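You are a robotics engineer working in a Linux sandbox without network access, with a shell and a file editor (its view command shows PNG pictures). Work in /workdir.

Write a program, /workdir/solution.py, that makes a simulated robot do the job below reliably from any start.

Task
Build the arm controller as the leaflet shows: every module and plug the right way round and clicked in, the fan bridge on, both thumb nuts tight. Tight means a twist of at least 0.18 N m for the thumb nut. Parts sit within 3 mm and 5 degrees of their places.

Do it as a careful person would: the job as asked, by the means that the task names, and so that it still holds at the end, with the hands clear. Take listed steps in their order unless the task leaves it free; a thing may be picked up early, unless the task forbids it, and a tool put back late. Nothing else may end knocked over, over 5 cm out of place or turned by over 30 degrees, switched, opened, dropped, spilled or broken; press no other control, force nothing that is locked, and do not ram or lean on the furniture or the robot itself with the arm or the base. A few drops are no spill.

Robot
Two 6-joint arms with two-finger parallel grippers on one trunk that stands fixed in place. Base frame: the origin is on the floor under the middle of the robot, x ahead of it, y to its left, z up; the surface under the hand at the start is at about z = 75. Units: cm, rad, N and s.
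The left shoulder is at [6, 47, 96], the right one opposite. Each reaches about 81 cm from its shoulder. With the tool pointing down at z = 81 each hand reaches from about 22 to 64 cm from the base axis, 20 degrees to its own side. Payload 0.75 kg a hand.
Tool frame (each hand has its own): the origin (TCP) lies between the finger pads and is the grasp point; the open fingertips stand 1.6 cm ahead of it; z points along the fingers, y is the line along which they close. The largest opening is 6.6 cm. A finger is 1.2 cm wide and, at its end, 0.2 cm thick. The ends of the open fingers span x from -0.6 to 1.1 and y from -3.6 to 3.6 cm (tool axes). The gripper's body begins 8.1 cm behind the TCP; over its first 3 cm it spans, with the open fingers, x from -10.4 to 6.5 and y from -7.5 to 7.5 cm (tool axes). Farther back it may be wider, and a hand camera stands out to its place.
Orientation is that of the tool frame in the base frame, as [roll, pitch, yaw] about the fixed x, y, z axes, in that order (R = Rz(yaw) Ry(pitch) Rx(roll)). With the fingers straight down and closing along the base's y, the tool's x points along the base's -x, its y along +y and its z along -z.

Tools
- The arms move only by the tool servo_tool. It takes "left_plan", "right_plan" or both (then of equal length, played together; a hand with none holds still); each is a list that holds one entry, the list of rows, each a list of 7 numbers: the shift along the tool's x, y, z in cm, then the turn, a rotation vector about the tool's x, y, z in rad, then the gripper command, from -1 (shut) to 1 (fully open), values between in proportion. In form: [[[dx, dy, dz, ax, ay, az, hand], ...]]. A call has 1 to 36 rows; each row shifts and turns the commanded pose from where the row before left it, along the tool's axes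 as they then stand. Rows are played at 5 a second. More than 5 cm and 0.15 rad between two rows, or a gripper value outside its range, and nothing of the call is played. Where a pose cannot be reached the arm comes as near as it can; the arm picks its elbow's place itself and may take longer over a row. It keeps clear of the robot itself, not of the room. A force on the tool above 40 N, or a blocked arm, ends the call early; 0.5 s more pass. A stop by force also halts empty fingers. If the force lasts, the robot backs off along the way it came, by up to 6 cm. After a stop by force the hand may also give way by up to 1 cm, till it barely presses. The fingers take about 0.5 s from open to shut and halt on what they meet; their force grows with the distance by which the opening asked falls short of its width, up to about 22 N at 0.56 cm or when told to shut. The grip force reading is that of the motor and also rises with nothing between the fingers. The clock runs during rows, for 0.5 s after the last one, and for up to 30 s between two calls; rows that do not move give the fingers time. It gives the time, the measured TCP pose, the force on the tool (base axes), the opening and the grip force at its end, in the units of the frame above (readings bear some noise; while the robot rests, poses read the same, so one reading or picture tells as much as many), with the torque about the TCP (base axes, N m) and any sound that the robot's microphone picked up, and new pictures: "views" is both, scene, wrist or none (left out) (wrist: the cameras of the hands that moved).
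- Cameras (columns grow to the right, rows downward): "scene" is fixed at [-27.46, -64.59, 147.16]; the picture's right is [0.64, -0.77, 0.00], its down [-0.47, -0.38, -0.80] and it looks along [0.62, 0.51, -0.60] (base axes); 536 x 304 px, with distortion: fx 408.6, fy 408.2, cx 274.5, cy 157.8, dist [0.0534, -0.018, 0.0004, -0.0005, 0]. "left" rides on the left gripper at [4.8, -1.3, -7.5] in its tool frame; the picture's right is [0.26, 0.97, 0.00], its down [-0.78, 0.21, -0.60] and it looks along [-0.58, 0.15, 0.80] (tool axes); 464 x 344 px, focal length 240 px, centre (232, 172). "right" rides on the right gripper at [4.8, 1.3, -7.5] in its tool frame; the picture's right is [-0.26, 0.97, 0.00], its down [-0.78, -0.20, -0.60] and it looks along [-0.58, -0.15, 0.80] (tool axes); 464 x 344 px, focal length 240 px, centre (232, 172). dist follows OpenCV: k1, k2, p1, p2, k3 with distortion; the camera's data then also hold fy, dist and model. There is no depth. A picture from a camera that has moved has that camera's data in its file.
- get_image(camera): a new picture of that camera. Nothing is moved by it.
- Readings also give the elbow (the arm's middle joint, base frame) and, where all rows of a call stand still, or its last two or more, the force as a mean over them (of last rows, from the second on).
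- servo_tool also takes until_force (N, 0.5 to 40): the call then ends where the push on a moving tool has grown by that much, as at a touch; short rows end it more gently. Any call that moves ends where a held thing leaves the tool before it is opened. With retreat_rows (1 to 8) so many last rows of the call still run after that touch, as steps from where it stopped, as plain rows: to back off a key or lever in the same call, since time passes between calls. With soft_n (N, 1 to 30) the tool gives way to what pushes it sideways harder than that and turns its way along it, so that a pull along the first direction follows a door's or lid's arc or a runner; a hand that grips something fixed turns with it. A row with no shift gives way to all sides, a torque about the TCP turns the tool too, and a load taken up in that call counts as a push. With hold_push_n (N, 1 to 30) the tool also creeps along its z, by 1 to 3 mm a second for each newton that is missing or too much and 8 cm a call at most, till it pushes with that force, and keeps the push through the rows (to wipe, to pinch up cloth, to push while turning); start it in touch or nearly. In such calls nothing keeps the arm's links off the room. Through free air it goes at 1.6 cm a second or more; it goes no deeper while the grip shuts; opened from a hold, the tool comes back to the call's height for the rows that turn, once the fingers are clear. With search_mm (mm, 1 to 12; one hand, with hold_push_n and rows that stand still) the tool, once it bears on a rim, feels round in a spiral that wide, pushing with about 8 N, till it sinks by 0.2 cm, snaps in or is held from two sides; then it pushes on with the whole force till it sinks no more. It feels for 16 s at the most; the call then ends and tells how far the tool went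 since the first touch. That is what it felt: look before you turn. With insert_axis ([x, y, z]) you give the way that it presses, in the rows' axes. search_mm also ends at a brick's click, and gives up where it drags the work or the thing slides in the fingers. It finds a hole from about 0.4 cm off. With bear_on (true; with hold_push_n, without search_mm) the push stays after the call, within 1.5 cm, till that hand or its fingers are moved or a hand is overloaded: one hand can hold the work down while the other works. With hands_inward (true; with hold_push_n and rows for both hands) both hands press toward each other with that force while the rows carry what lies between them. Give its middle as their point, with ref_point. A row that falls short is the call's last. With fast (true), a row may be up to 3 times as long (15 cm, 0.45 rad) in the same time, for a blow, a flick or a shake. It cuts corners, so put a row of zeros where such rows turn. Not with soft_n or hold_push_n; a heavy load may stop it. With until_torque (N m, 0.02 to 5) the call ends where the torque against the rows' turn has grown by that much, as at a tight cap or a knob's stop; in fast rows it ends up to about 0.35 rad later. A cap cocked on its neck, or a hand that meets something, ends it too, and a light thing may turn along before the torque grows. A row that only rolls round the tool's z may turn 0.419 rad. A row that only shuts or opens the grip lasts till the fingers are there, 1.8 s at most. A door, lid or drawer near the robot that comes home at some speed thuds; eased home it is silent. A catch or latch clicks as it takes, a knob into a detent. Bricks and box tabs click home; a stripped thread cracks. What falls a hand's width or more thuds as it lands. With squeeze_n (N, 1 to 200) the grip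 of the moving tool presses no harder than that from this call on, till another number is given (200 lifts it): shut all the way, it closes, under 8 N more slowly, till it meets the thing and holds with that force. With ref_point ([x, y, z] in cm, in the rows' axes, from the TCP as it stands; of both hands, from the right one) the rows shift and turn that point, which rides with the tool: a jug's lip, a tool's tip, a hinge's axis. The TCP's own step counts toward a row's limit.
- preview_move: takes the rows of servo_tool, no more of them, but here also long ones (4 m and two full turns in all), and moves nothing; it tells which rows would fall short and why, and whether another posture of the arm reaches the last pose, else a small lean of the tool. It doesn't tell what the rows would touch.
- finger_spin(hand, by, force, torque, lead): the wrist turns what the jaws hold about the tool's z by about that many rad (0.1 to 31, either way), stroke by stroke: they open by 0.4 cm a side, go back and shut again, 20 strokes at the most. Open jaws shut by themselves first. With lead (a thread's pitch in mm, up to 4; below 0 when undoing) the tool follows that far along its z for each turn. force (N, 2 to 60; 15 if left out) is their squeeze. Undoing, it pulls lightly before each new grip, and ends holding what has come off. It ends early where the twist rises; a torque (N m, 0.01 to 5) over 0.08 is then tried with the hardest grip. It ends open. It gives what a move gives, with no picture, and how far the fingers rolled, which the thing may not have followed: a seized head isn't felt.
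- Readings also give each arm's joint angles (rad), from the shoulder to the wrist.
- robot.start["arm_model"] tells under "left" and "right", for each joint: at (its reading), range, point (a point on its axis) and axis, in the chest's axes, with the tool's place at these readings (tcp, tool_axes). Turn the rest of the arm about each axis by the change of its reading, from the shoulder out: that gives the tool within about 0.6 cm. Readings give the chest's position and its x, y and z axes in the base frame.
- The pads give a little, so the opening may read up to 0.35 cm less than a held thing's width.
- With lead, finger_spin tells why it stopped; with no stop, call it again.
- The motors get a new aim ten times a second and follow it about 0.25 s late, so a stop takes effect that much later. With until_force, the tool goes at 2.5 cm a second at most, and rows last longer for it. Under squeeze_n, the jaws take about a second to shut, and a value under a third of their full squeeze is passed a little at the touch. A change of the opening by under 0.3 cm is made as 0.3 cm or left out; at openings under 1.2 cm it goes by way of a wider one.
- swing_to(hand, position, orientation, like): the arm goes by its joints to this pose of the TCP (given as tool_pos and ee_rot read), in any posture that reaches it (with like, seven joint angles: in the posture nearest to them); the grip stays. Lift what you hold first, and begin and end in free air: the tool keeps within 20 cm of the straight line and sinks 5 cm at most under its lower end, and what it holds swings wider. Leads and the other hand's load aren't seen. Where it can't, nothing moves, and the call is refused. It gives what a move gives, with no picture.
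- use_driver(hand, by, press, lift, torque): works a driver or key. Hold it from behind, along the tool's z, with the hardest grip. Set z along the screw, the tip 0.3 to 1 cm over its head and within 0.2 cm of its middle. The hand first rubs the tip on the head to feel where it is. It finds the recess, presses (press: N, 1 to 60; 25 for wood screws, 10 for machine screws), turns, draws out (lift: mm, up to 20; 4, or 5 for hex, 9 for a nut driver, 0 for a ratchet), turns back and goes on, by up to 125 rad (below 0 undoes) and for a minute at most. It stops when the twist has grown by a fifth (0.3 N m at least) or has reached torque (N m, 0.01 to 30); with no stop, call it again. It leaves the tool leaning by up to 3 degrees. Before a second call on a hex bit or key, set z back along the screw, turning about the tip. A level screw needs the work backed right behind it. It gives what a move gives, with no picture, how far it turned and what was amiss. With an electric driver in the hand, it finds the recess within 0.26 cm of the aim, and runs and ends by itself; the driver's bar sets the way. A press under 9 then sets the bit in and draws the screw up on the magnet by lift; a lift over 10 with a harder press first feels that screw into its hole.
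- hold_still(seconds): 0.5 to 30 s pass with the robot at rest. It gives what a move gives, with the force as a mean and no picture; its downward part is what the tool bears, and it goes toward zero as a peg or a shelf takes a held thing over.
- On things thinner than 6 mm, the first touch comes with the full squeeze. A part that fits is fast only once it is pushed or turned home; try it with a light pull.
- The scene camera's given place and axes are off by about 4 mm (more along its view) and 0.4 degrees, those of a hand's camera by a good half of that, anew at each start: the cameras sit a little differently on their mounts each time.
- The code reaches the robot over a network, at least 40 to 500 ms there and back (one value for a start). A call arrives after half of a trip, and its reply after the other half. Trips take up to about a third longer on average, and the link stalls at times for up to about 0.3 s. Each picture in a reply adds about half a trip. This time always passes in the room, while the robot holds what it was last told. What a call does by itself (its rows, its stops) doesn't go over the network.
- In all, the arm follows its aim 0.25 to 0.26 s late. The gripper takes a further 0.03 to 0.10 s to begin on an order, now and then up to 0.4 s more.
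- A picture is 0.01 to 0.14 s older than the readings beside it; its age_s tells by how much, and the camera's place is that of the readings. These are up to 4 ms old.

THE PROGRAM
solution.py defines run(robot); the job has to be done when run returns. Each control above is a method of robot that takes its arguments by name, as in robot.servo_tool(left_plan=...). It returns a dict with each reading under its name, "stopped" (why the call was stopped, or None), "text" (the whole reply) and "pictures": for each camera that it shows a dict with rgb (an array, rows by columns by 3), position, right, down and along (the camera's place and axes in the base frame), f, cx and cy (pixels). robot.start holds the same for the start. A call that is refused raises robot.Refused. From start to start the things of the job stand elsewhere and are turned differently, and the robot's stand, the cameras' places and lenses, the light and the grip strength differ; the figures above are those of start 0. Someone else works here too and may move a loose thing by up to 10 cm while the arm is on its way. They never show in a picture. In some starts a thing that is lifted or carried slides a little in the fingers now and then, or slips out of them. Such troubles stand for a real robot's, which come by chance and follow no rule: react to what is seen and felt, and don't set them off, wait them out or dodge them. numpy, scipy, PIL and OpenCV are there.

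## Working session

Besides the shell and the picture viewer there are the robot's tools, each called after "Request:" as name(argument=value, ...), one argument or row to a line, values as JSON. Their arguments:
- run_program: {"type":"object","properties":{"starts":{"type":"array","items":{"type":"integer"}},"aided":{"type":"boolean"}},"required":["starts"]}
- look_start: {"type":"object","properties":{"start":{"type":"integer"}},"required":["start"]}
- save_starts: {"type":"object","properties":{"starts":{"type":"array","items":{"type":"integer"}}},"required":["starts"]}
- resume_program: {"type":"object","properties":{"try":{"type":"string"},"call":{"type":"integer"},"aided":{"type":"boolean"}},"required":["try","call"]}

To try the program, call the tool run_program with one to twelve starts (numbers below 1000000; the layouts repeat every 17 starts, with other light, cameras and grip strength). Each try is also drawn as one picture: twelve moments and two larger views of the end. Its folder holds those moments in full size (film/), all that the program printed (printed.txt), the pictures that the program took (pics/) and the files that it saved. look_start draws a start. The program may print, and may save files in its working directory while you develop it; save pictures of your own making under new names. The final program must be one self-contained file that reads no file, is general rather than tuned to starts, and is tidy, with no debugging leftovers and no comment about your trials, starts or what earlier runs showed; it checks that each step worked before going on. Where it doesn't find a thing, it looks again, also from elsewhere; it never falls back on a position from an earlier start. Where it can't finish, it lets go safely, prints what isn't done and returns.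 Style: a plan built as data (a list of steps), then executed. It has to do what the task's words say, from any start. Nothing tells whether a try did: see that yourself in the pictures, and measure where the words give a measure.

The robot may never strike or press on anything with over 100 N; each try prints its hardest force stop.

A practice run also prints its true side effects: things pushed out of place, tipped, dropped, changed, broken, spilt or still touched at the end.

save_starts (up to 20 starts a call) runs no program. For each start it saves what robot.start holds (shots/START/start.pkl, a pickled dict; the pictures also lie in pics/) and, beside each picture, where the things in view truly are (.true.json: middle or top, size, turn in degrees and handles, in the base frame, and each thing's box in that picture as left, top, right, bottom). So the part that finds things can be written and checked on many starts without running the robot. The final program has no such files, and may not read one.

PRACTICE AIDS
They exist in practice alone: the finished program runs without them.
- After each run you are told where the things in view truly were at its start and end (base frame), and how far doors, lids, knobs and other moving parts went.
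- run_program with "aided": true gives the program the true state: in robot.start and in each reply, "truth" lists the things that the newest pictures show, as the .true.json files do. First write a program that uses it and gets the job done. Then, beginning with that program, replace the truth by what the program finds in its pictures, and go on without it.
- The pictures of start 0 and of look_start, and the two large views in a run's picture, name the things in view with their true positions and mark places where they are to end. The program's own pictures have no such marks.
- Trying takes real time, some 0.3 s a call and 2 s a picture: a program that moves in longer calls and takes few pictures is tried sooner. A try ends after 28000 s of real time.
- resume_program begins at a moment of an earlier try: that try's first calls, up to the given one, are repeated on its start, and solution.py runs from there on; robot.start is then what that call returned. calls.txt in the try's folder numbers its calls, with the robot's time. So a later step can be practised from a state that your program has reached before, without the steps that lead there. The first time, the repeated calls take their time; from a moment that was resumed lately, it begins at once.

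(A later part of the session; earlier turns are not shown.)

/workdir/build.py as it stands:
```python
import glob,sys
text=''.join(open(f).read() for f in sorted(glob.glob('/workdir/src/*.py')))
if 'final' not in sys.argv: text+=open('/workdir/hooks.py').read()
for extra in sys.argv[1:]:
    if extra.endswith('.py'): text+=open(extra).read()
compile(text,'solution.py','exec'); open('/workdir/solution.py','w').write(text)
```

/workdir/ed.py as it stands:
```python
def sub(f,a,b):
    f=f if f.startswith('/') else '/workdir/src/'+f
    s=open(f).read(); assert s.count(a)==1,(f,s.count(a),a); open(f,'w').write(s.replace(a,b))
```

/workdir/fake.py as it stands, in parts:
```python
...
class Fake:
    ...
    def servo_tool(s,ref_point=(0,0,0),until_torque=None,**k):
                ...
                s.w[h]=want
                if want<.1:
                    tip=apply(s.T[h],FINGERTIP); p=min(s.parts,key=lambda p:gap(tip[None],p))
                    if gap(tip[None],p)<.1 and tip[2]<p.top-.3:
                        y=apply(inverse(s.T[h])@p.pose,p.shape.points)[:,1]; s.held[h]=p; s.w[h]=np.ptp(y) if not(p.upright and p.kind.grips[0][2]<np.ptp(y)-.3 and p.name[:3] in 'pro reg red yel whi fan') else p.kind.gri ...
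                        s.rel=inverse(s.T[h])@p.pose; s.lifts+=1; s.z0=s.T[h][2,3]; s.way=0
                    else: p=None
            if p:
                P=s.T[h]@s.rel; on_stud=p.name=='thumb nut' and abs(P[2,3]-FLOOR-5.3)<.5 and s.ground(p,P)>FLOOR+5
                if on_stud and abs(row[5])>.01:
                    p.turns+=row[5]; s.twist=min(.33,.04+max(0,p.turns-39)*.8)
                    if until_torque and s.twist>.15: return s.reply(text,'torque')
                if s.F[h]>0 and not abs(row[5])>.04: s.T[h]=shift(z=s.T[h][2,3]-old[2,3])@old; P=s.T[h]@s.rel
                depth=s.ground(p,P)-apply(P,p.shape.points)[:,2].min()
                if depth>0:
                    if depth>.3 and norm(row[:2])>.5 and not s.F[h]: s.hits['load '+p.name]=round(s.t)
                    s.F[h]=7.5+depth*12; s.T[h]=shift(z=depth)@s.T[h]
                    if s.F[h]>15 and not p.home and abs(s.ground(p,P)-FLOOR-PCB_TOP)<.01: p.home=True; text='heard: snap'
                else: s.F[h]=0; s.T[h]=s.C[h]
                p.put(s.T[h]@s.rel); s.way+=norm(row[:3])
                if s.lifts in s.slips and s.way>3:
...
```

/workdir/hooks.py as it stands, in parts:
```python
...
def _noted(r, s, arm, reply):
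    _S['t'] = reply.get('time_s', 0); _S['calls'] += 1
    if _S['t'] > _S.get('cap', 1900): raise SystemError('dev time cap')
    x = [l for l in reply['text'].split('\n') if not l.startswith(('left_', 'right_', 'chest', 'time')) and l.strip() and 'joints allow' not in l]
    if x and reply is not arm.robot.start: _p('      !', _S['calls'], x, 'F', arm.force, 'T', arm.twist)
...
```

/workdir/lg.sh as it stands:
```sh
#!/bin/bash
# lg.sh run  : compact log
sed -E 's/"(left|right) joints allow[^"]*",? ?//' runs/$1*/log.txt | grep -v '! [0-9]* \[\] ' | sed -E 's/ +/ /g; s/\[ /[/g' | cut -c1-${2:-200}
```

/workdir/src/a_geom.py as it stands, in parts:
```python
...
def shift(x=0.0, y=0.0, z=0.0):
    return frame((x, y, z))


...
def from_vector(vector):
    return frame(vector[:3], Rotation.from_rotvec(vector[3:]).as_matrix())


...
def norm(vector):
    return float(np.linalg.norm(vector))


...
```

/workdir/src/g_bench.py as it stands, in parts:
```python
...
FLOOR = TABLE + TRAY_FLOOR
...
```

```bash
cd /workdir; python3 - <<'E'
from ed import sub
F='/workdir/fake.py'
sub(F,"                P=s.T[h]@s.rel; on_stud","                if s.F[h]>0 and abs(row[5])>.04 and norm(row[3:5])==0: s.T[h]=shift(z=-.3)@old@shift(*ref_point)@from_vector(row[:6])@shift(*-np.array(ref_point))\n                P=s.T[h]@s.rel; on_stud")
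sub(F,"if s.F[h]>0 and not abs(row[5])>.04: s.T[h]=shift(z=s.T[h][2,3]-old[2,3])@old","if s.F[h]>0 and not (abs(row[5])>.04 and norm(row[3:5])==0): s.T[h]=shift(z=s.C[h][2,3]-old[2,3])@old")
sub(F,"on_stud=p.name=='thumb nut' and abs(P[2,3]-FLOOR-5.3)<.5","on_stud=p.name=='thumb nut' and abs(P[2,3]-FLOOR-5.3)<.8")
E
export OMP_NUM_THREADS=1; (timeout 500 python3 -u fake.py 1 "(37.7,5)" "(2,)" 9 > /tmp/o1 2>&1 &  timeout 500 python3 -u fake.py 2 "(27.7,10)" "(1,3)" 9 > /tmp/o2 2>&1; wait); cat /tmp/o1 /tmp/o2; for i in 1 2; do grep -E '^(==|##|pick|  route|    settle|HOOK|    wring)' /tmp/fk$i/log.txt | cut -c1-170|tail -30; done
```

```text
fake: dropped thumb nut [38.91 -8.05 76.71] [1. 0. 0.]
setback: the thumb nut slipped out of the fingers
the controller is built
cpu 65 looks 60
t 723 {} [('proc', 0), ('regu', 0), ('rela', 0), ('red ', 0), ('yell', 0), ('whit', 0), ('term', 0), ('term', 0), ('fan ', 0), ('thum', np.float64(39.3)), ('thum', np.float64(39.3))]
fake: dropped fan bridge [36.99 10.   76.18] [-0.  0.  1.]
setback: the fan bridge slipped out of the fingers
fake: dropped thumb nut [30.2  -3.5  76.71] [1. 0. 0.]
setback: the thumb nut slipped out of the fingers
setback: the thumb nut is not to be seen in its place
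setback: the thumb nut is not to be seen in its place
setback: the thumb nut is not to be seen in its place
setback: the thumb nut is not to be seen in its place
setback: the thumb nut is not to be seen in its place
not done: the first thumb nut, the second thumb nut
cpu 125 looks 79
t 676 {} [('proc', 0), ('regu', 0), ('rela', 0), ('red ', 0), ('yell', 0), ('whit', 0), ('term', 0), ('term', 0), ('fan ', 0), ('thum', 0), ('thum', np.float64(39.9))]
== look_over_kit () t 0
== lay_on_studs ('fan bridge',) t 27
  route fan bridge 0.6 left  0.0s
pick fan bridge left across [-0. -1.  0.] tilt 0.12 at [48.18  4.97 75.4 ] call 11
== screw_on ('thumb nut', 'first stud') t 75
  route thumb nut 14.8 right spot [27.27 -3.98] up [0. 0. 1.] 0.7s
  route thumb nut 13.7 right spot [27.27 -3.98] up [0. 0. 1.] 0.8s
pick thumb nut right across [-1.  0.  0.] tilt 0.00 at [40.19 -8.52 75.4 ] call 45
## setback: the thumb nut slipped out of the fingers
    settle thumb nut 3 0.97 (array([37.94, -7.71, 76.71]), array([-1.,  0., -0.]))
  route thumb nut 13.8 right spot [27.27 -3.98] up [0. 0. 1.] 0.7s
  route thumb nut 17.5 right spot [ 37.55 -10.63] up [-1.  0. -0.] 0.4s
pick thumb nut right across [-1.  0.  0.] tilt 0.12 at [ 40.2  -15.51  75.4 ] call 75
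  route thumb nut 1.5 left  0.2s
  route thumb nut 17.5 right spot [ 37.55 -10.63] up [-1.  0. -0.] 0.5s
pick thumb nut left across [-0.7  0.7  0. ] tilt -0.00 at [27.27 -3.98 75.  ] call 105
    wring 0.311
== screw_on ('thumb nut', 'second stud') t 395
  route thumb nut 18.5 right spot [ 37.55 -10.63] up [-1.  0. -0.] 0.5s
pick thumb nut right across [-0. -0.  1.] tilt -0.00 at [37.33 -8.02 76.71] call 207
    settle thumb nut 2 0.96 (array([37.79, -9.98, 76.7 ]), array([-1.,  0.,  0.]))
  route thumb nut 11.3 right spot [37.49 -9.98] up [-0.41  0.    0.91] 0.3s
pick thumb nut right across [0. 1. 0.] tilt 0.30 at [ 37.57 -10.62  76.7 ] call 247
    settle thumb nut 2 0.99 (array([37.77, -9.99, 76.08]), array([-0.,  0.,  1.]))
  route thumb nut 0.7 right  0.2s
pick thumb nut right across [0. 1. 0.] tilt 0.00 at [37.77 -9.99 75.4 ] call 284
    wring 0.320
== draw_back () t 715
## the controller is built
    settle thumb nut 3 0.97 (array([30.21, -3.5 , 76.7 ]), array([-1., -0.,  0.]))
  route thumb nut 9.4 right spot [26.26 -6.44] up [0. 0. 1.] 0.7s
  route thumb nut 18.4 right spot [30.17 -5.29] up [-1. -0.  0.] 0.5s
pick thumb nut right across [-1.  0.  0.] tilt 0.12 at [ 30.2 -10.5  75.4] call 92
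  route thumb nut 1.7 left  0.2s
  route thumb nut 17.4 right spot [30.17 -5.29] up [-1. -0.  0.] 0.5s
pick thumb nut left across [0. 1. 0.] tilt -0.00 at [26.26 -6.44 75.4 ] call 127
## setback: the thumb nut is not to be seen in its place
    settle thumb nut 3 0.99 (array([28.21, 18.18, 82.08]), array([-0.,  0.,  1.]))
  route thumb nut 0.3 left  0.1s
  route thumb nut 18.4 right spot [30.17 -5.29] up [-1. -0.  0.] 0.5s
pick thumb nut left across [-0.7  0.7  0. ] tilt 0.00 at [28.21 18.18 81.4 ] call 182
## setback: the thumb nut is not to be seen in its place
    settle thumb nut 3 0.99 (array([28.21, 18.17, 82.08]), array([0., 0., 1.]))
  route thumb nut 0.3 left  0.1s
  route thumb nut 18.4 right spot [30.17 -5.29] up [-1. -0.  0.] 0.6s
pick thumb nut left across [-0.7  0.7  0. ] tilt -0.00 at [28.21 18.17 81.4 ] call 233
## setback: the thumb nut is not to be seen in its place
    settle thumb nut 3 0.97 (array([28.22, 18.38, 82.04]), array([0., 0., 1.]))
  route thumb nut 0.3 left  0.1s
  route thumb nut 18.4 right spot [30.17 -5.29] up [-1. -0.  0.] 0.5s
pick thumb nut left across [-0.7  0.7  0. ] tilt -0.00 at [28.22 18.38 81.36] call 284
## setback: the thumb nut is not to be seen in its place
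    settle thumb nut 3 0.99 (array([28.25, 18.29, 82.08]), array([-0.,  0.,  1.]))
  route thumb nut 0.3 left  0.1s
  route thumb nut 18.4 right spot [30.17 -5.29] up [-1. -0.  0.] 0.5s
pick thumb nut left across [-0.7  0.7  0. ] tilt -0.00 at [28.25 18.29 81.4 ] call 327
## setback: the thumb nut is not to be seen in its place
== draw_back () t 666
## not done: the first thumb nut, the second thumb nut
```

```bash
cd /workdir; sed -i "s/_S.get('cap', 1900)/_S.get('cap', 2600)/" hooks.py; python3 build.py; python3 -c "import ast;ast.parse(open('solution.py').read())" && echo ok; cp -r src old/src_029
```

```text
ok
```

Request:
run_program(
  starts=[0,1,3,5,6,7,8,9,12,13],
)

```text
start 0: the program ran to its end; ended at 2042 s after 1288 calls; force stops 0; side effects: none; picture: runs/029_start0/film.png
truly, at the start (base frame, cm): fan bridge middle [48.2, 5.0, 76.2], turned -90.0 degrees; processor module middle [46.5, 23.0, 76.3], turned -90.0 degrees; regulator module middle [47.5, -9.0, 76.4], turned -90.0 degrees; relay middle [47.5, -16.0, 76.6], turned -90.0 degrees; driver module middle [40.0, 18.5, 76.5], turned -90.0 degrees; driver module middle [40.0, 25.5, 76.5], turned -90.0 degrees; driver module middle [33.5, 18.5, 76.5], turned -90.0 degrees; terminal plug middle [33.0, -8.5, 76.5], turned -90.0 degrees; terminal plug middle [33.0, -15.5, 76.5], turned -90.0 degrees; thumb nut middle [40.2, -8.5, 76.1], turned -90.0 degrees; thumb nut middle [40.2, -15.5, 76.1], turned -90.0 degrees; controller board middle [37.7, 5.0, 78.4], turned -90.0 degrees; antistatic work tray middle [40.5, 5.0, 75.5], turned -90.0 degrees; barrel power plug middle [62.0, 4.7, 76.1], turned -124.0 degrees; motor power cord middle [61.3, 24.2, 75.8];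 barrel power jack middle [64.6, 2.9, 76.0], turned -124.0 degrees
truly, at the end (base frame, cm): fan bridge middle [38.9, 4.7, 80.8], turned -94.0 degrees; processor module middle [40.9, 8.3, 78.1], turned -93.0 degrees; driver module middle [35.9, 10.4, 78.2], turned -94.0 degrees; driver module middle [35.6, 6.7, 78.2], turned -93.0 degrees; driver module middle [35.4, 3.0, 78.2], turned -94.0 degrees; terminal plug middle [36.9, -0.7, 78.2], turned -93.0 degrees; terminal plug middle [33.4, -1.1, 78.2], turned -94.0 degrees; thumb nut middle [39.3, 12.6, 81.1], turned -41.0 degrees; thumb nut middle [38.4, -3.0, 81.1], turned -15.0 degrees; controller leaflet middle [44.8, -45.0, 88.3], turned -100.0 degrees; bench power switch middle [62.5, 45.0, 78.1], turned to 10.0 degrees (shut -10.0, open 10.0); motor power cord middle [61.3, 24.2, 75.8]; motor power adapter middle [69.7, 44.4, 79.9], turned -90.0 degrees; ball tray middle [66.0, -49.0, 76.4], turned -90.0 degrees; controller board middle [38.0, 4.9, 78.4], turned -94.0 degrees
truly, parts that move: bench power switch turns from -10 (shut) to 10 (open) degrees: 10 at the start, 10 to 10 on the way, 10 at the end
setback: the thumb nut slipped out of the fingers
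setback: the thumb nut slipped out of the fingers
setback: the thumb nut slipped out of the fingers
the controller is built
cpu 81 looks 99

start 1: the program ran to its end; ended at 1562 s after 1111 calls; force stops 0; side effects: none; picture: runs/029_start1/film.png
truly, at the start (base frame, cm): fan bridge middle [53.2, 10.0, 76.2], turned -90.0 degrees; processor module middle [51.5, 28.0, 76.3], turned -90.0 degrees; regulator module middle [52.5, -4.0, 76.4], turned -90.0 degrees; relay middle [52.5, -11.0, 76.6], turned -90.0 degrees; driver module middle [45.0, 23.5, 76.5], turned -90.0 degrees; driver module middle [45.0, 30.5, 76.5], turned -90.0 degrees; driver module middle [38.5, 23.5, 76.5], turned -90.0 degrees; terminal plug middle [38.0, -3.5, 76.5], turned -90.0 degrees; terminal plug middle [38.0, -10.5, 76.5], turned -90.0 degrees; thumb nut middle [45.2, -3.5, 76.1], turned -90.0 degrees; thumb nut middle [45.2, -10.5, 76.1], turned -90.0 degrees; controller board middle [42.7, 10.0, 78.4], turned -90.0 degrees; antistatic work tray middle [45.5, 10.0, 75.5], turned -90.0 degrees; motor power cord middle [66.3, 29.2, 75.8]; barrel power plug middle [67.0, 9.7, 76.1], turned -124.0 degrees; barrel power jack middle [69.6, 7.9, 76.0], turned -124.0 degrees
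truly, at the end (base frame, cm): fan bridge middle [43.1, 9.8, 80.8], turned -93.0 degrees; processor module middle [45.0, 13.4, 78.1], turned -93.0 degrees; regulator module middle [44.7, 7.6, 78.1], turned -94.0 degrees; relay middle [45.5, 3.2, 78.3], turned -93.0 degrees; driver module middle [40.0, 15.5, 78.2], turned -93.0 degrees; driver module middle [39.8, 11.8, 78.2], turned -94.0 degrees; driver module middle [39.6, 8.1, 78.2], turned -93.0 degrees; terminal plug middle [41.1, 4.4, 78.2], turned -94.0 degrees; terminal plug middle [37.6, 4.0, 78.2], turned -95.0 degrees; thumb nut middle [43.4, 17.8, 81.1], turned 58.0 degrees; thumb nut middle [42.6, 2.1, 81.1], turned -42.0 degrees; controller leaflet middle [50.0, -41.8, 88.3], turned -93.0 degrees; controller board middle [42.2, 10.0, 78.4], turned -93.0 degrees; motor power cord middle [66.3, 29.2, 75.8]; antistatic work tray middle [45.5, 10.0, 75.5], turned -90.0 degrees; table tennis ball middle [71.5, -39.5, 77.4], turned -90.0 degrees
the controller is built
cpu 85 looks 96

start 3: the program ran to its end; ended at 1500 s after 1165 calls; force stops 0; side effects: none; picture: runs/029_start3/film.png
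truly, at the start (base frame, cm): fan bridge middle [43.2, 5.0, 76.2], turned -90.0 degrees; processor module middle [41.5, 23.0, 76.3], turned -90.0 degrees; regulator module middle [42.5, -9.0, 76.4], turned -90.0 degrees; relay middle [42.5, -16.0, 76.6], turned -90.0 degrees; driver module middle [35.0, 18.5, 76.5], turned -90.0 degrees; driver module middle [35.0, 25.5, 76.5], turned -90.0 degrees; driver module middle [28.5, 18.5, 76.5], turned -90.0 degrees; terminal plug middle [28.0, -8.5, 76.5], turned -90.0 degrees; terminal plug middle [28.0, -15.5, 76.5], turned -90.0 degrees; thumb nut middle [35.2, -8.5, 76.1], turned -90.0 degrees; thumb nut middle [35.2, -15.5, 76.1], turned -90.0 degrees; controller leaflet middle [43.9, -44.9, 88.3], turned -99.0 degrees; controller board middle [32.7, 5.0, 78.4], turned -90.0 degrees; table tennis ball middle [63.7, -18.0, 81.6], turned -90.0 degrees; antistatic work tray middle [35.5, 5.0, 75.5], turned -90.0 degrees; small plastic cup middle [63.7, -18.0, 77.4], turned -90.0 degrees
truly, at the end (base frame, cm): fan bridge middle [33.4, 4.9, 80.8], turned -90.0 degrees; processor module middle [35.2, 8.5, 78.1], turned -90.0 degrees; driver module middle [30.1, 10.3, 78.2], turned -91.0 degrees; driver module middle [30.1, 6.6, 78.2], turned -90.0 degrees; driver module middle [30.1, 2.9, 78.2], turned -90.0 degrees; terminal plug middle [31.8, -0.7, 78.2], turned -91.0 degrees; terminal plug middle [28.2, -1.2, 78.2], turned -90.0 degrees; thumb nut middle [33.4, 12.8, 81.1], turned -10.0 degrees; thumb nut middle [33.3, -2.9, 81.1], turned -28.0 degrees; controller leaflet middle [43.9, -44.9, 88.3], turned -99.0 degrees; table tennis ball middle [63.7, -18.0, 81.6], turned -90.0 degrees; motor power cord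 middle [56.3, 24.2, 75.8]; small plastic cup middle [63.7, -18.0, 77.4], turned -90.0 degrees; ball tray middle [61.0, -49.0, 76.4], turned -90.0 degrees; computer power cord middle [73.6, 29.5, 76.2]; small plastic cup middle [72.5, -45.0, 77.2], turned -90.0 degrees
truly, parts that move: bench power switch turns from -10 (shut) to 10 (open) degrees: 10 at the start, 10 to 10 on the way, 10 at the end
the controller is built
cpu 88 looks 103

start 5: the program ran to its end; ended at 2084 s after 1342 calls; force stops 0; side effects: none; picture: runs/029_start5/film.png
truly, at the start (base frame, cm): fan bridge middle [38.2, 10.0, 76.2], turned -90.0 degrees; processor module middle [36.5, 28.0, 76.3], turned -90.0 degrees; regulator module middle [37.5, -4.0, 76.4], turned -90.0 degrees; relay middle [37.5, -11.0, 76.6], turned -90.0 degrees; driver module middle [30.0, 23.5, 76.5], turned -90.0 degrees; driver module middle [30.0, 30.5, 76.5], turned -90.0 degrees; driver module middle [23.5, 23.5, 76.5], turned -90.0 degrees; terminal plug middle [23.0, -3.5, 76.5], turned -90.0 degrees; terminal plug middle [23.0, -10.5, 76.5], turned -90.0 degrees; thumb nut middle [30.2, -3.5, 76.1], turned -90.0 degrees; thumb nut middle [30.2, -10.5, 76.1], turned -90.0 degrees; controller board middle [27.7, 10.0, 78.4], turned -90.0 degrees; antistatic work tray middle [30.5, 10.0, 75.5], turned -90.0 degrees; table tennis ball middle [58.7, -13.0, 81.6], turned -90.0 degrees; taped wire joint middle [54.1, 4.6, 75.5], turned -104.0 degrees; small plastic cup middle [58.7, -13.0, 77.4], turned -90.0 degrees
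truly, at the end (base frame, cm): fan bridge middle [28.2, 10.6, 80.8], turned -92.0 degrees; processor module middle [30.1, 14.3, 78.1], turned -92.0 degrees; driver module middle [25.0, 16.2, 78.2], turned -91.0 degrees; driver module middle [24.9, 12.5, 78.2], turned -91.0 degrees; driver module middle [24.8, 8.8, 78.2], turned -91.0 degrees; terminal plug middle [26.4, 5.2, 78.2], turned -92.0 degrees; terminal plug middle [22.9, 4.7, 78.2], turned -92.0 degrees; thumb nut middle [28.4, 18.6, 81.1], turned -125.0 degrees; thumb nut middle [27.9, 2.9, 81.1], turned 18.0 degrees; controller leaflet middle [37.6, -39.3, 88.3], turned -98.0 degrees; motor power cord middle [51.3, 29.2, 75.8]; table tennis ball middle [56.5, -39.5, 77.4], turned -90.0 degrees; bench power switch middle [52.5, 50.0, 78.1], turned to 10.0 degrees (shut -10.0, open 10.0); table tennis ball middle [58.7, -13.0, 81.6], turned -90.0 degrees; motor power adapter middle [59.7, 49.4, 79.9], turned -90.0 degrees; table tennis ball middle [54.8, -48.0, 77.4], turned -90.0 degrees
truly, parts that move: bench power switch turns from -10 (shut) to 10 (open) degrees: 10 at the start, 10 to 10 on the way, 10 at the end
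setback: the terminal plug does not go in
setback: the thumb nut slipped out of the fingers
setback: the thumb nut slipped out of the fingers
the controller is built
cpu 123 looks 106

start 6: the program ran to its end; ended at 1414 s after 977 calls; force stops 0; side effects: none; picture: runs/029_start6/film.png
truly, at the start (base frame, cm): fan bridge middle [43.2, 20.0, 76.2], turned -90.0 degrees; processor module middle [41.5, 38.0, 76.3], turned -90.0 degrees; regulator module middle [42.5, 6.0, 76.4], turned -90.0 degrees; relay middle [42.5, -1.0, 76.6], turned -90.0 degrees; driver module middle [35.0, 33.5, 76.5], turned -90.0 degrees; driver module middle [35.0, 40.5, 76.5], turned -90.0 degrees; driver module middle [28.5, 33.5, 76.5], turned -90.0 degrees; terminal plug middle [28.0, 6.5, 76.5], turned -90.0 degrees; terminal plug middle [28.0, -0.5, 76.5], turned -90.0 degrees; thumb nut middle [35.2, 6.5, 76.1], turned -90.0 degrees; thumb nut middle [35.2, -0.5, 76.1], turned -90.0 degrees; controller board middle [32.7, 20.0, 78.4], turned -90.0 degrees; antistatic work tray middle [35.5, 20.0, 75.5], turned -90.0 degrees; controller leaflet middle [39.5, -29.5, 88.3], turned -101.0 degrees; motor power cord middle [56.3, 39.2, 75.8]; table tennis ball middle [63.7, -3.0, 81.6], turned -90.0 degrees
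truly, at the end (base frame, cm): fan bridge middle [33.5, 20.0, 80.8], turned -90.0 degrees; processor module middle [35.3, 23.7, 78.1], turned -90.0 degrees; regulator module middle [35.3, 17.9, 78.1], turned -90.0 degrees; relay middle [36.3, 13.5, 78.3], turned -92.0 degrees; driver module middle [30.2, 25.5, 78.2], turned -90.0 degrees; driver module middle [30.2, 21.8, 78.2], turned -90.0 degrees; driver module middle [30.2, 18.1, 78.2], turned -90.0 degrees; terminal plug middle [31.9, 14.5, 78.2], turned -90.0 degrees; terminal plug middle [28.4, 13.9, 78.2], turned -90.0 degrees; thumb nut middle [33.5, 27.9, 81.1], turned 56.0 degrees; thumb nut middle [33.5, 12.2, 81.1], turned 160.0 degrees; controller leaflet middle [39.5, -29.5, 88.3], turned -101.0 degrees; table tennis ball middle [59.8, -38.0, 77.4], turned -90.0 degrees; table tennis ball middle [61.5, -29.5, 77.4], turned -90.0 degrees; motor power cord middle [56.3, 39.2, 75.8]; controller board middle [32.7, 20.1, 78.4], turned -90.0 degrees
truly, parts that move: bench power switch turns from -10 (shut) to 10 (open) degrees: 10 at the start, 10 to 10 on the way, 10 at the end
the controller is built
cpu 77 looks 83

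start 7: the program ran to its end; ended at 1373 s after 948 calls; force stops 0; side effects: none; picture: runs/029_start7/film.png
truly, at the start (base frame, cm): fan bridge middle [43.2, 15.0, 76.2], turned -90.0 degrees; processor module middle [41.5, 33.0, 76.3], turned -90.0 degrees; regulator module middle [42.5, 1.0, 76.4], turned -90.0 degrees; relay middle [42.5, -6.0, 76.6], turned -90.0 degrees; driver module middle [35.0, 28.5, 76.5], turned -90.0 degrees; driver module middle [35.0, 35.5, 76.5], turned -90.0 degrees; driver module middle [28.5, 28.5, 76.5], turned -90.0 degrees; terminal plug middle [28.0, 1.5, 76.5], turned -90.0 degrees; terminal plug middle [28.0, -5.5, 76.5], turned -90.0 degrees; thumb nut middle [35.2, 1.5, 76.1], turned -90.0 degrees; thumb nut middle [35.2, -5.5, 76.1], turned -90.0 degrees; controller board middle [32.7, 15.0, 78.4], turned -90.0 degrees; antistatic work tray middle [35.5, 15.0, 75.5], turned -90.0 degrees; controller leaflet middle [43.4, -34.2, 88.3], turned -102.0 degrees; table tennis ball middle [63.7, -8.0, 81.6], turned -90.0 degrees; small plastic cup middle [63.7, -8.0, 77.4], turned -90.0 degrees
truly, at the end (base frame, cm): fan bridge middle [33.3, 15.0, 80.8], turned -89.0 degrees; relay middle [36.1, 8.6, 78.3], turned -91.0 degrees; driver module middle [29.8, 20.5, 78.2], turned -90.0 degrees; driver module middle [29.9, 16.8, 78.2], turned -89.0 degrees; driver module middle [29.9, 13.1, 78.2], turned -89.0 degrees; terminal plug middle [31.7, 9.5, 78.2], turned -90.0 degrees; terminal plug middle [28.2, 8.8, 78.2], turned -90.0 degrees; thumb nut middle [33.0, 23.0, 81.1], turned 56.0 degrees; thumb nut middle [33.3, 7.3, 81.1], turned -100.0 degrees; controller leaflet middle [43.4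, -34.2, 88.3], turned -102.0 degrees; motor power cord middle [56.3, 34.2, 75.8]; ball tray middle [61.0, -39.0, 76.4], turned -90.0 degrees; controller board middle [32.4, 15.1, 78.4], turned -89.0 degrees; antistatic work tray middle [35.5, 15.0, 75.5], turned -90.0 degrees; barrel power plug middle [57.0, 14.7, 76.1], turned -124.0 degrees; barrel power jack middle [59.6, 12.9, 76.0], turned -124.0 degrees
truly, parts that move: bench power switch turns from -10 (shut) to 10 (open) degrees: 10 at the start, 10 to 10 on the way, 10 at the end
the controller is built
cpu 76 looks 85

start 8: the program ran to its end; ended at 1485 s after 1102 calls; force stops 0; side effects: none; picture: runs/029_start8/film.png
truly, at the start (base frame, cm): fan bridge middle [48.2, 10.0, 76.2], turned -90.0 degrees; processor module middle [46.5, 28.0, 76.3], turned -90.0 degrees; regulator module middle [47.5, -4.0, 76.4], turned -90.0 degrees; relay middle [47.5, -11.0, 76.6], turned -90.0 degrees; driver module middle [40.0, 23.5, 76.5], turned -90.0 degrees; driver module middle [40.0, 30.5, 76.5], turned -90.0 degrees; driver module middle [33.5, 23.5, 76.5], turned -90.0 degrees; terminal plug middle [33.0, -3.5, 76.5], turned -90.0 degrees; terminal plug middle [33.0, -10.5, 76.5], turned -90.0 degrees; thumb nut middle [40.2, -3.5, 76.1], turned -90.0 degrees; thumb nut middle [40.2, -10.5, 76.1], turned -90.0 degrees; controller board middle [37.7, 10.0, 78.4], turned -90.0 degrees; antistatic work tray middle [40.5, 10.0, 75.5], turned -90.0 degrees; controller leaflet middle [45.5, -40.5, 88.3], turned -97.0 degrees
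truly, at the end (base frame, cm): fan bridge middle [38.0, 9.7, 80.8], turned -93.0 degrees; processor module middle [39.9, 13.3, 78.1], turned -92.0 degrees; driver module middle [34.9, 15.3, 78.2], turned -93.0 degrees; driver module middle [34.7, 11.6, 78.2], turned -93.0 degrees; driver module middle [34.5, 7.9, 78.2], turned -92.0 degrees; terminal plug middle [36.1, 4.3, 78.2], turned -93.0 degrees; terminal plug middle [32.6, 3.8, 78.2], turned -92.0 degrees; thumb nut middle [38.2, 17.6, 81.1], turned 54.0 degrees; thumb nut middle [37.6, 2.0, 81.1], turned -130.0 degrees; controller leaflet middle [45.5, -40.5, 88.3], turned -97.0 degrees; motor power cord middle [61.3, 29.2, 75.8]; controller board middle [37.1, 9.8, 78.4], turned -92.0 degrees; ball tray middle [66.0, -44.0, 76.4], turned -90.0 degrees; antistatic work tray middle [40.5, 10.0, 75.5], turned -90.0 degrees; motor power adapter middle [69.7, 49.4, 79.9], turned -90.0 degrees; barrel power plug middle [62.0, 9.7, 76.1], turned -124.0 degrees
truly, parts that move: bench power switch turns from -10 (shut) to 10 (open) degrees: 10 at the start, 10 to 10 on the way, 10 at the end
the controller is built
cpu 74 looks 90

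start 9: the program ran to its end; ended at 1393 s after 1009 calls; force stops 0; side effects: none; picture: runs/029_start9/film.png
truly, at the start (base frame, cm): fan bridge middle [43.2, 10.0, 76.2], turned -90.0 degrees; processor module middle [41.5, 28.0, 76.3], turned -90.0 degrees; regulator module middle [42.5, -4.0, 76.4], turned -90.0 degrees; relay middle [42.5, -11.0, 76.6], turned -90.0 degrees; driver module middle [35.0, 23.5, 76.5], turned -90.0 degrees; driver module middle [35.0, 30.5, 76.5], turned -90.0 degrees; driver module middle [28.5, 23.5, 76.5], turned -90.0 degrees; terminal plug middle [28.0, -3.5, 76.5], turned -90.0 degrees; terminal plug middle [28.0, -10.5, 76.5], turned -90.0 degrees; thumb nut middle [35.2, -3.5, 76.1], turned -90.0 degrees; thumb nut middle [35.2, -10.5, 76.1], turned -90.0 degrees; controller board middle [32.7, 10.0, 78.4], turned -90.0 degrees; antistatic work tray middle [35.5, 10.0, 75.5], turned -90.0 degrees; table tennis ball middle [63.7, -13.0, 81.6], turned -90.0 degrees; controller leaflet middle [43.4, -39.2, 88.3], turned -102.0 degrees; motor power cord middle [56.3, 29.2, 75.8]
truly, at the end (base frame, cm): fan bridge middle [33.4, 10.1, 80.8], turned -90.0 degrees; processor module middle [35.2, 13.6, 78.1], turned -90.0 degrees; relay middle [36.2, 3.4, 78.3], turned -90.0 degrees; driver module middle [30.1, 15.4, 78.2], turned -90.0 degrees; driver module middle [30.1, 11.7, 78.2], turned -90.0 degrees; driver module middle [30.1, 8.0, 78.2], turned -90.0 degrees; terminal plug middle [28.3, 3.8, 78.2], turned -90.0 degrees; thumb nut middle [33.4, 17.8, 81.1], turned -118.0 degrees; thumb nut middle [33.4, 2.1, 81.1], turned 8.0 degrees; controller leaflet middle [43.4, -39.2, 88.3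], turned -102.0 degrees; motor power cord middle [56.3, 29.2, 75.8]; bench power switch middle [57.5, 50.0, 78.1], turned to 10.0 degrees (shut -10.0, open 10.0); motor power adapter middle [64.7, 49.4, 79.9], turned -90.0 degrees; ball tray middle [61.0, -44.0, 76.4], turned -90.0 degrees; table tennis ball middle [63.7, -13.0, 81.6], turned -90.0 degrees; controller board middle [32.6, 10.0, 78.4], turned -90.0 degrees
truly, parts that move: bench power switch turns from -10 (shut) to 10 (open) degrees: 10 at the start, 10 to 10 on the way, 10 at the end
the controller is built
cpu 113 looks 98

start 12: the program ran to its end; ended at 1700 s after 1102 calls; force stops 0; side effects: none; picture: runs/029_start12/film.png
truly, at the start (base frame, cm): fan bridge middle [53.2, 5.0, 76.2], turned -90.0 degrees; processor module middle [51.5, 23.0, 76.3], turned -90.0 degrees; regulator module middle [52.5, -9.0, 76.4], turned -90.0 degrees; relay middle [52.5, -16.0, 76.6], turned -90.0 degrees; driver module middle [45.0, 18.5, 76.5], turned -90.0 degrees; driver module middle [45.0, 25.5, 76.5], turned -90.0 degrees; driver module middle [38.5, 18.5, 76.5], turned -90.0 degrees; terminal plug middle [38.0, -8.5, 76.5], turned -90.0 degrees; terminal plug middle [38.0, -15.5, 76.5], turned -90.0 degrees; thumb nut middle [45.2, -8.5, 76.1], turned -90.0 degrees; thumb nut middle [45.2, -15.5, 76.1], turned -90.0 degrees; controller board middle [42.7, 5.0, 78.4], turned -90.0 degrees; antistatic work tray middle [45.5, 5.0, 75.5], turned -90.0 degrees; motor power cord middle [66.3, 24.2, 75.8]; barrel power plug middle [67.0, 4.7, 76.1], turned -124.0 degrees; barrel power jack middle [69.6, 2.9, 76.0], turned -124.0 degrees
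truly, at the end (base frame, cm): fan bridge middle [43.4, 4.8, 80.8], turned -91.0 degrees; processor module middle [45.2, 8.4, 78.1], turned -91.0 degrees; regulator module middle [45.1, 2.6, 78.1], turned -90.0 degrees; relay middle [46.0, -1.8, 78.3], turned -92.0 degrees; driver module middle [40.2, 10.4, 78.2], turned -92.0 degrees; driver module middle [40.1, 6.7, 78.2], turned -91.0 degrees; driver module middle [40.0, 3.0, 78.2], turned -91.0 degrees; terminal plug middle [41.6, -0.7, 78.2], turned -91.0 degrees; terminal plug middle [38.1, -1.2, 78.2], turned -91.0 degrees; thumb nut middle [43.5, 12.7, 81.1], turned -73.0 degrees; thumb nut middle [43.2, -3.0, 81.1], turned -25.0 degrees; controller leaflet middle [53.5, -44.2, 88.3], turned -102.0 degrees; motor power cord middle [66.3, 24.2, 75.8]; table tennis ball middle [73.7, -18.0, 81.6], turned -90.0 degrees; controller board middle [42.5, 4.9, 78.4], turned -91.0 degrees; motor power adapter middle [74.7, 44.4, 79.9], turned -90.0 degrees
truly, parts that move: bench power switch turns from -10 (shut) to 10 (open) degrees: 10 at the start, 10 to 10 on the way, 10 at the end
the controller is built
cpu 74 looks 91

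start 13: the program ran to its end; ended at 2017 s after 1257 calls; force stops 0; side effects: none; picture: runs/029_start13/film.png
truly, at the start (base frame, cm): fan bridge middle [43.2, 10.0, 76.2], turned -90.0 degrees; processor module middle [41.5, 28.0, 76.3], turned -90.0 degrees; regulator module middle [42.5, -4.0, 76.4], turned -90.0 degrees; relay middle [42.5, -11.0, 76.6], turned -90.0 degrees; driver module middle [35.0, 23.5, 76.5], turned -90.0 degrees; driver module middle [35.0, 30.5, 76.5], turned -90.0 degrees; driver module middle [28.5, 23.5, 76.5], turned -90.0 degrees; terminal plug middle [28.0, -3.5, 76.5], turned -90.0 degrees; terminal plug middle [28.0, -10.5, 76.5], turned -90.0 degrees; thumb nut middle [35.2, -3.5, 76.1], turned -90.0 degrees; thumb nut middle [35.2, -10.5, 76.1], turned -90.0 degrees; controller board middle [32.7, 10.0, 78.4], turned -90.0 degrees; antistatic work tray middle [35.5, 10.0, 75.5], turned -90.0 degrees; motor power cord middle [56.3, 29.2, 75.8]; barrel power plug middle [57.0, 9.7, 76.1], turned -124.0 degrees; table tennis ball middle [63.7, -13.0, 81.6], turned -90.0 degrees
truly, at the end (base frame, cm): fan bridge middle [33.2, 10.1, 80.8], turned -91.0 degrees; processor module middle [35.1, 13.7, 78.1], turned -91.0 degrees; driver module middle [30.0, 15.6, 78.2], turned -91.0 degrees; driver module middle [29.9, 11.9, 78.2], turned -90.0 degrees; driver module middle [29.9, 8.2, 78.2], turned -90.0 degrees; terminal plug middle [31.5, 4.5, 78.2], turned -91.0 degrees; terminal plug middle [28.0, 4.0, 78.2], turned -91.0 degrees; thumb nut middle [33.3, 18.0, 81.1], turned -76.0 degrees; thumb nut middle [33.0, 2.3, 81.1], turned 15.0 degrees; controller leaflet middle [43.4, -39.2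, 88.3], turned -102.0 degrees; motor power cord middle [56.3, 29.2, 75.8]; motor power adapter middle [64.7, 49.4, 79.9], turned -90.0 degrees; ball tray middle [61.0, -44.0, 76.4], turned -90.0 degrees; barrel power plug middle [57.0, 9.7, 76.1], turned -124.0 degrees; controller board middle [32.4, 10.1, 78.4], turned -91.0 degrees; antistatic work tray middle [35.5, 10.0, 75.5], turned -90.0 degrees
truly, parts that move: bench power switch turns from -10 (shut) to 10 (open) degrees: 10 at the start, 10 to 10 on the way, 10 at the end
setback: the thumb nut does not go in
setback: the thumb nut slipped out of the fingers
the controller is built
cpu 227 looks 122
```

```bash
cd /workdir; ./lg.sh 029_start0 190 | awk '/== screw_on/{f=1} f' | grep -vE '^ ?(look|roll|withdraw|inspect)' | head -120
```

```text
== screw_on ('thumb nut', 'first stud') t 887
 route thumb nut 15.5 right spot [27.49 -3.89] up [0. 0. 1.] 1.4s
 route thumb nut 13.5 right spot [27.49 -3.89] up [0. 0. 1.] 1.8s
pick thumb nut right across [1. -0. 0.] tilt 0.00 at [39.92 -8.73 75.45] call 514
 follow thumb nut 0.65 1.00 [0.1 0.2 0.3 -0. 0. 1.8]
 follow thumb nut 0.65 1.00 [-0.3 0.1 0.5 -0. 0. 2.3]
 ease 11 steps, left -0.02 [-1.2 -0.7] F [1.2 0.7 1.8]
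 holds w 2.49 [0. 0.5 0.2 -0.7 0. -0. ]
 carried 11 rows, top 6.8 off [6. 5. 15.]
 in hand [0.1 0.3 0.1 -0.5 0. 0.1] | 0.59 [-0.2 0.1 0.2] 0.61 [-0.8 1.1 0.3] 0.67 [-0.2 0.1 3.8]
 ease 17 steps, left 0.18 [-0.3 0.8] F [1.2 1.6 7.8]
 route thumb nut 14.1 right spot [27.5 0.61] up [0. 0. 1.] 1.2s
 route thumb nut 1.5 left 0.2s
pick thumb nut left across [0. 1. 0.] tilt -0.00 at [27.46 -3.79 75. ] call 568
 follow thumb nut 0.57 1.00 [0.3 0.8 0. 0. -0. -1.3]
 follow thumb nut 0.53 1.00 [0.9 0.5 0. -0. 0. 0. ]
 ease 8 steps, left 0.02 [0.2 -0.6] F [1.4 -2. 0.7]
 holds w 2.49 [-0.2 -0. -0.2 -0. -0.6 0. ]
 carried 16 rows, top 9.5 off [-0. -2. 0.]
 in hand [-0.1 0.1 0.1 0.1 -0.8 -0.1] | 0.77 [-0. -0.3 -0.2] 0.80 [0.5 -1.3 0. ] 0.80 [0.6 -1.4 0.2]
 in hand [-0.1 0.1 0.1 0.1 -0.9 0. ] | 0.79 [-0. -0.3 -0.2] 0.81 [0.5 -1.3 -0.1] 0.81 [0.4 -1.2 -0.3]
 ease 8 steps, left -0.03 [-0.1 0.5] F [-1.9 2.4 10.7]
 press 0 steps NO CLICK F [-1.9 2.4 10.7] moved [0. 0. 0.]
 press 0 steps NO CLICK F [-1.9 2.4 10.7] moved [0. 0. 0.]
 press 3 steps NO CLICK F [0.89 -0.31 14.85] moved [0.1 -0. -0.2]
 press 4 steps NO CLICK F [0.19 -0.88 12.04] moved [0.1 0.1 -0.3]
 press 3 steps NO CLICK F [-0.21 0.75 12.63] moved [0.2 -0. -0.3]
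 ! 695 ['stopped in row 7 (left hand): the torque grew by the amount asked; the commanded pose is now the measured one'] F [0. 0.7 0.4] T -0.09
 wring 0.242
 ! 739 ['stopped in row 13 (left hand): the held thing left the tool; the commanded pose is now the measured one'] F [-2.2 2.1 3. ] T 0.0
## setback: the thumb nut slipped out of the fingers
pick thumb nut left across [-1. 0. 0.] tilt 0.00 at [38.34 12.67 80.53] call 742
 follow thumb nut 0.71 1.00 [7.3 -2. 0.1 0. 0. -1.4]
 follow thumb nut 0.72 1.00 [-0. 0.1 0.1 -0. -0. -1.8]
 ease 7 steps, left 0.02 [-1.1 0.7] F [-2.9 3.1 0.7]
 holds w 2.49 [-0. -0.6 -0.2 -0.2 0. 0. ]
 press 2 steps NO CLICK F [1.28 -1.2 10.45] moved [0.1 -0. -0.2]
 ! 757 ['stopped in row 3 (left hand): the torque grew by the amount asked; the commanded pose is now the measured one'] F [-0.1 -0.2 -0.1] T -0.18
 wring 0.226
 press 4 steps NO CLICK F [0.15 -1.28 13.11] moved [-1.3 -3.2 -0.7]
 ! 811 ['stopped in row 6 (left hand): the held thing left the tool; the commanded pose is now the measured one'] F [-3. 2.7 0.4] T -0.04
## setback: the thumb nut slipped out of the fingers
pick thumb nut left across [-1. 0. 0.] tilt 0.00 at [39.01 12.52 80.53] call 813
 follow thumb nut 0.73 1.00 [-0.1 0.1 0.1 0. 0. -1.8]
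 follow thumb nut 0.73 1.00 [-0. -0.1 0. -0. 0. -2.8]
 ease 10 steps, left 0.02 [2. -1.5] F [1. -0.2 0.8]
 holds w 2.46 [0. 1.3 -0.2 -0.2 0. -0. ]
 press 2 steps NO CLICK F [3.03 -3.2 11.38] moved [-0.1 -0.5 -0.8]
 ! 831 ['stopped in row 3 (left hand): the torque grew by the amount asked; the commanded pose is now the measured one'] F [2.3 -3.7 -5.4] T -0.03
 wring 0.266
== screw_on ('thumb nut', 'second stud') t 1532
 route thumb nut 5.3 right 0.1s
pick thumb nut right across [-1. 0. 0.] tilt -0.00 at [39.92 -15.69 75.43] call 898
 follow thumb nut 0.78 1.00 [-0.3 0.7 0.1 0. -0. 1.8]
 follow thumb nut 0.73 1.00 [-0.1 -0.3 0.2 0. -0. -1.8]
 ease 11 steps, left -0.16 [-0.7 0.8] F [0.7 0.5 0.5]
 holds w 2.49 [-0. -0.8 1.6 -0. 0. 0. ]
 ! 924 ['stopped in row 7 (right hand): the held thing left the tool; the commanded pose is now the measured one'] F [0.6 1.2 0.5] T 0.01
## setback: the thumb nut slipped out of the fingers
 found thumb nut [29.5 -170.5 0. 0. 0. 3.6]
 settle thumb nut 2 0.81 (array([39.92, -12.37, 76.08]), array([0., 0., 1.]))
 route thumb nut 0.6 right 0.2s
pick thumb nut right across [-1. 0. 0.] tilt -0.00 at [39.92 -12.37 75.4 ] call 929
 follow thumb nut 0.78 1.00 [-0.1 0.3 0.1 0. -0. 0.6]
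 follow thumb nut 0.73 1.00 [0.1 0.3 0.2 0. -0. 2.1]
 ease 9 steps, left -0.13 [-1.5 -0.6] F [-0.7 -0.4 1.8]
 holds w 2.43 [0. 0.5 1.3 0.1 -0. 0. ]
 carried 13 rows, top 9.3 off [4. 0. 13.]
 in hand [-0.1 0.3 1.6 0.5 -0.1 -0.2] | 0.78 [0.2 -0.3 -0.4] 0.77 [1.1 -1.9 -0.6] 0.79 [0.4 -1.5 -4.4]
 in hand [-0. 0.3 1.6 0.5 -0.1 -0. ] | 0.81 [0.3 -0.3 -0.4] 0.81 [1.2 -1.8 -0.4] 0.82 [0.8 -1.6 -2.4]
 ease 12 steps, left 0.10 [-0.2 -0.2] F [-0.8 -1.2 9.5]
 press 1 steps NO CLICK F [-0.49 -0.9 11.79] moved [-0. -0.1 -0.2]
 press 0 steps NO CLICK F [-0.49 -0.9 11.79] moved [0. 0. 0.]
 press 4 steps NO CLICK F [2.59 4.74 12.02] moved [0.3 0.1 -0.4]
 press 2 steps NO CLICK F [-0.42 -0.78 11.67] moved [0.2 -0. -0.2]
 ! 1061 ['stopped in row 10 (right hand): the torque grew by the amount asked; the commanded pose is now the measured one'] F [1. 1.6 -0.6] T -0.16
 wring 0.230
 ! 1120 ['stopped in row 4 (right hand): the torque grew by the amount asked; the commanded pose is now the measured one'] F [-1.5 -2. -0.4] T -0.06
 wring 0.254
== draw_back () t 2034
## the controller is built
```

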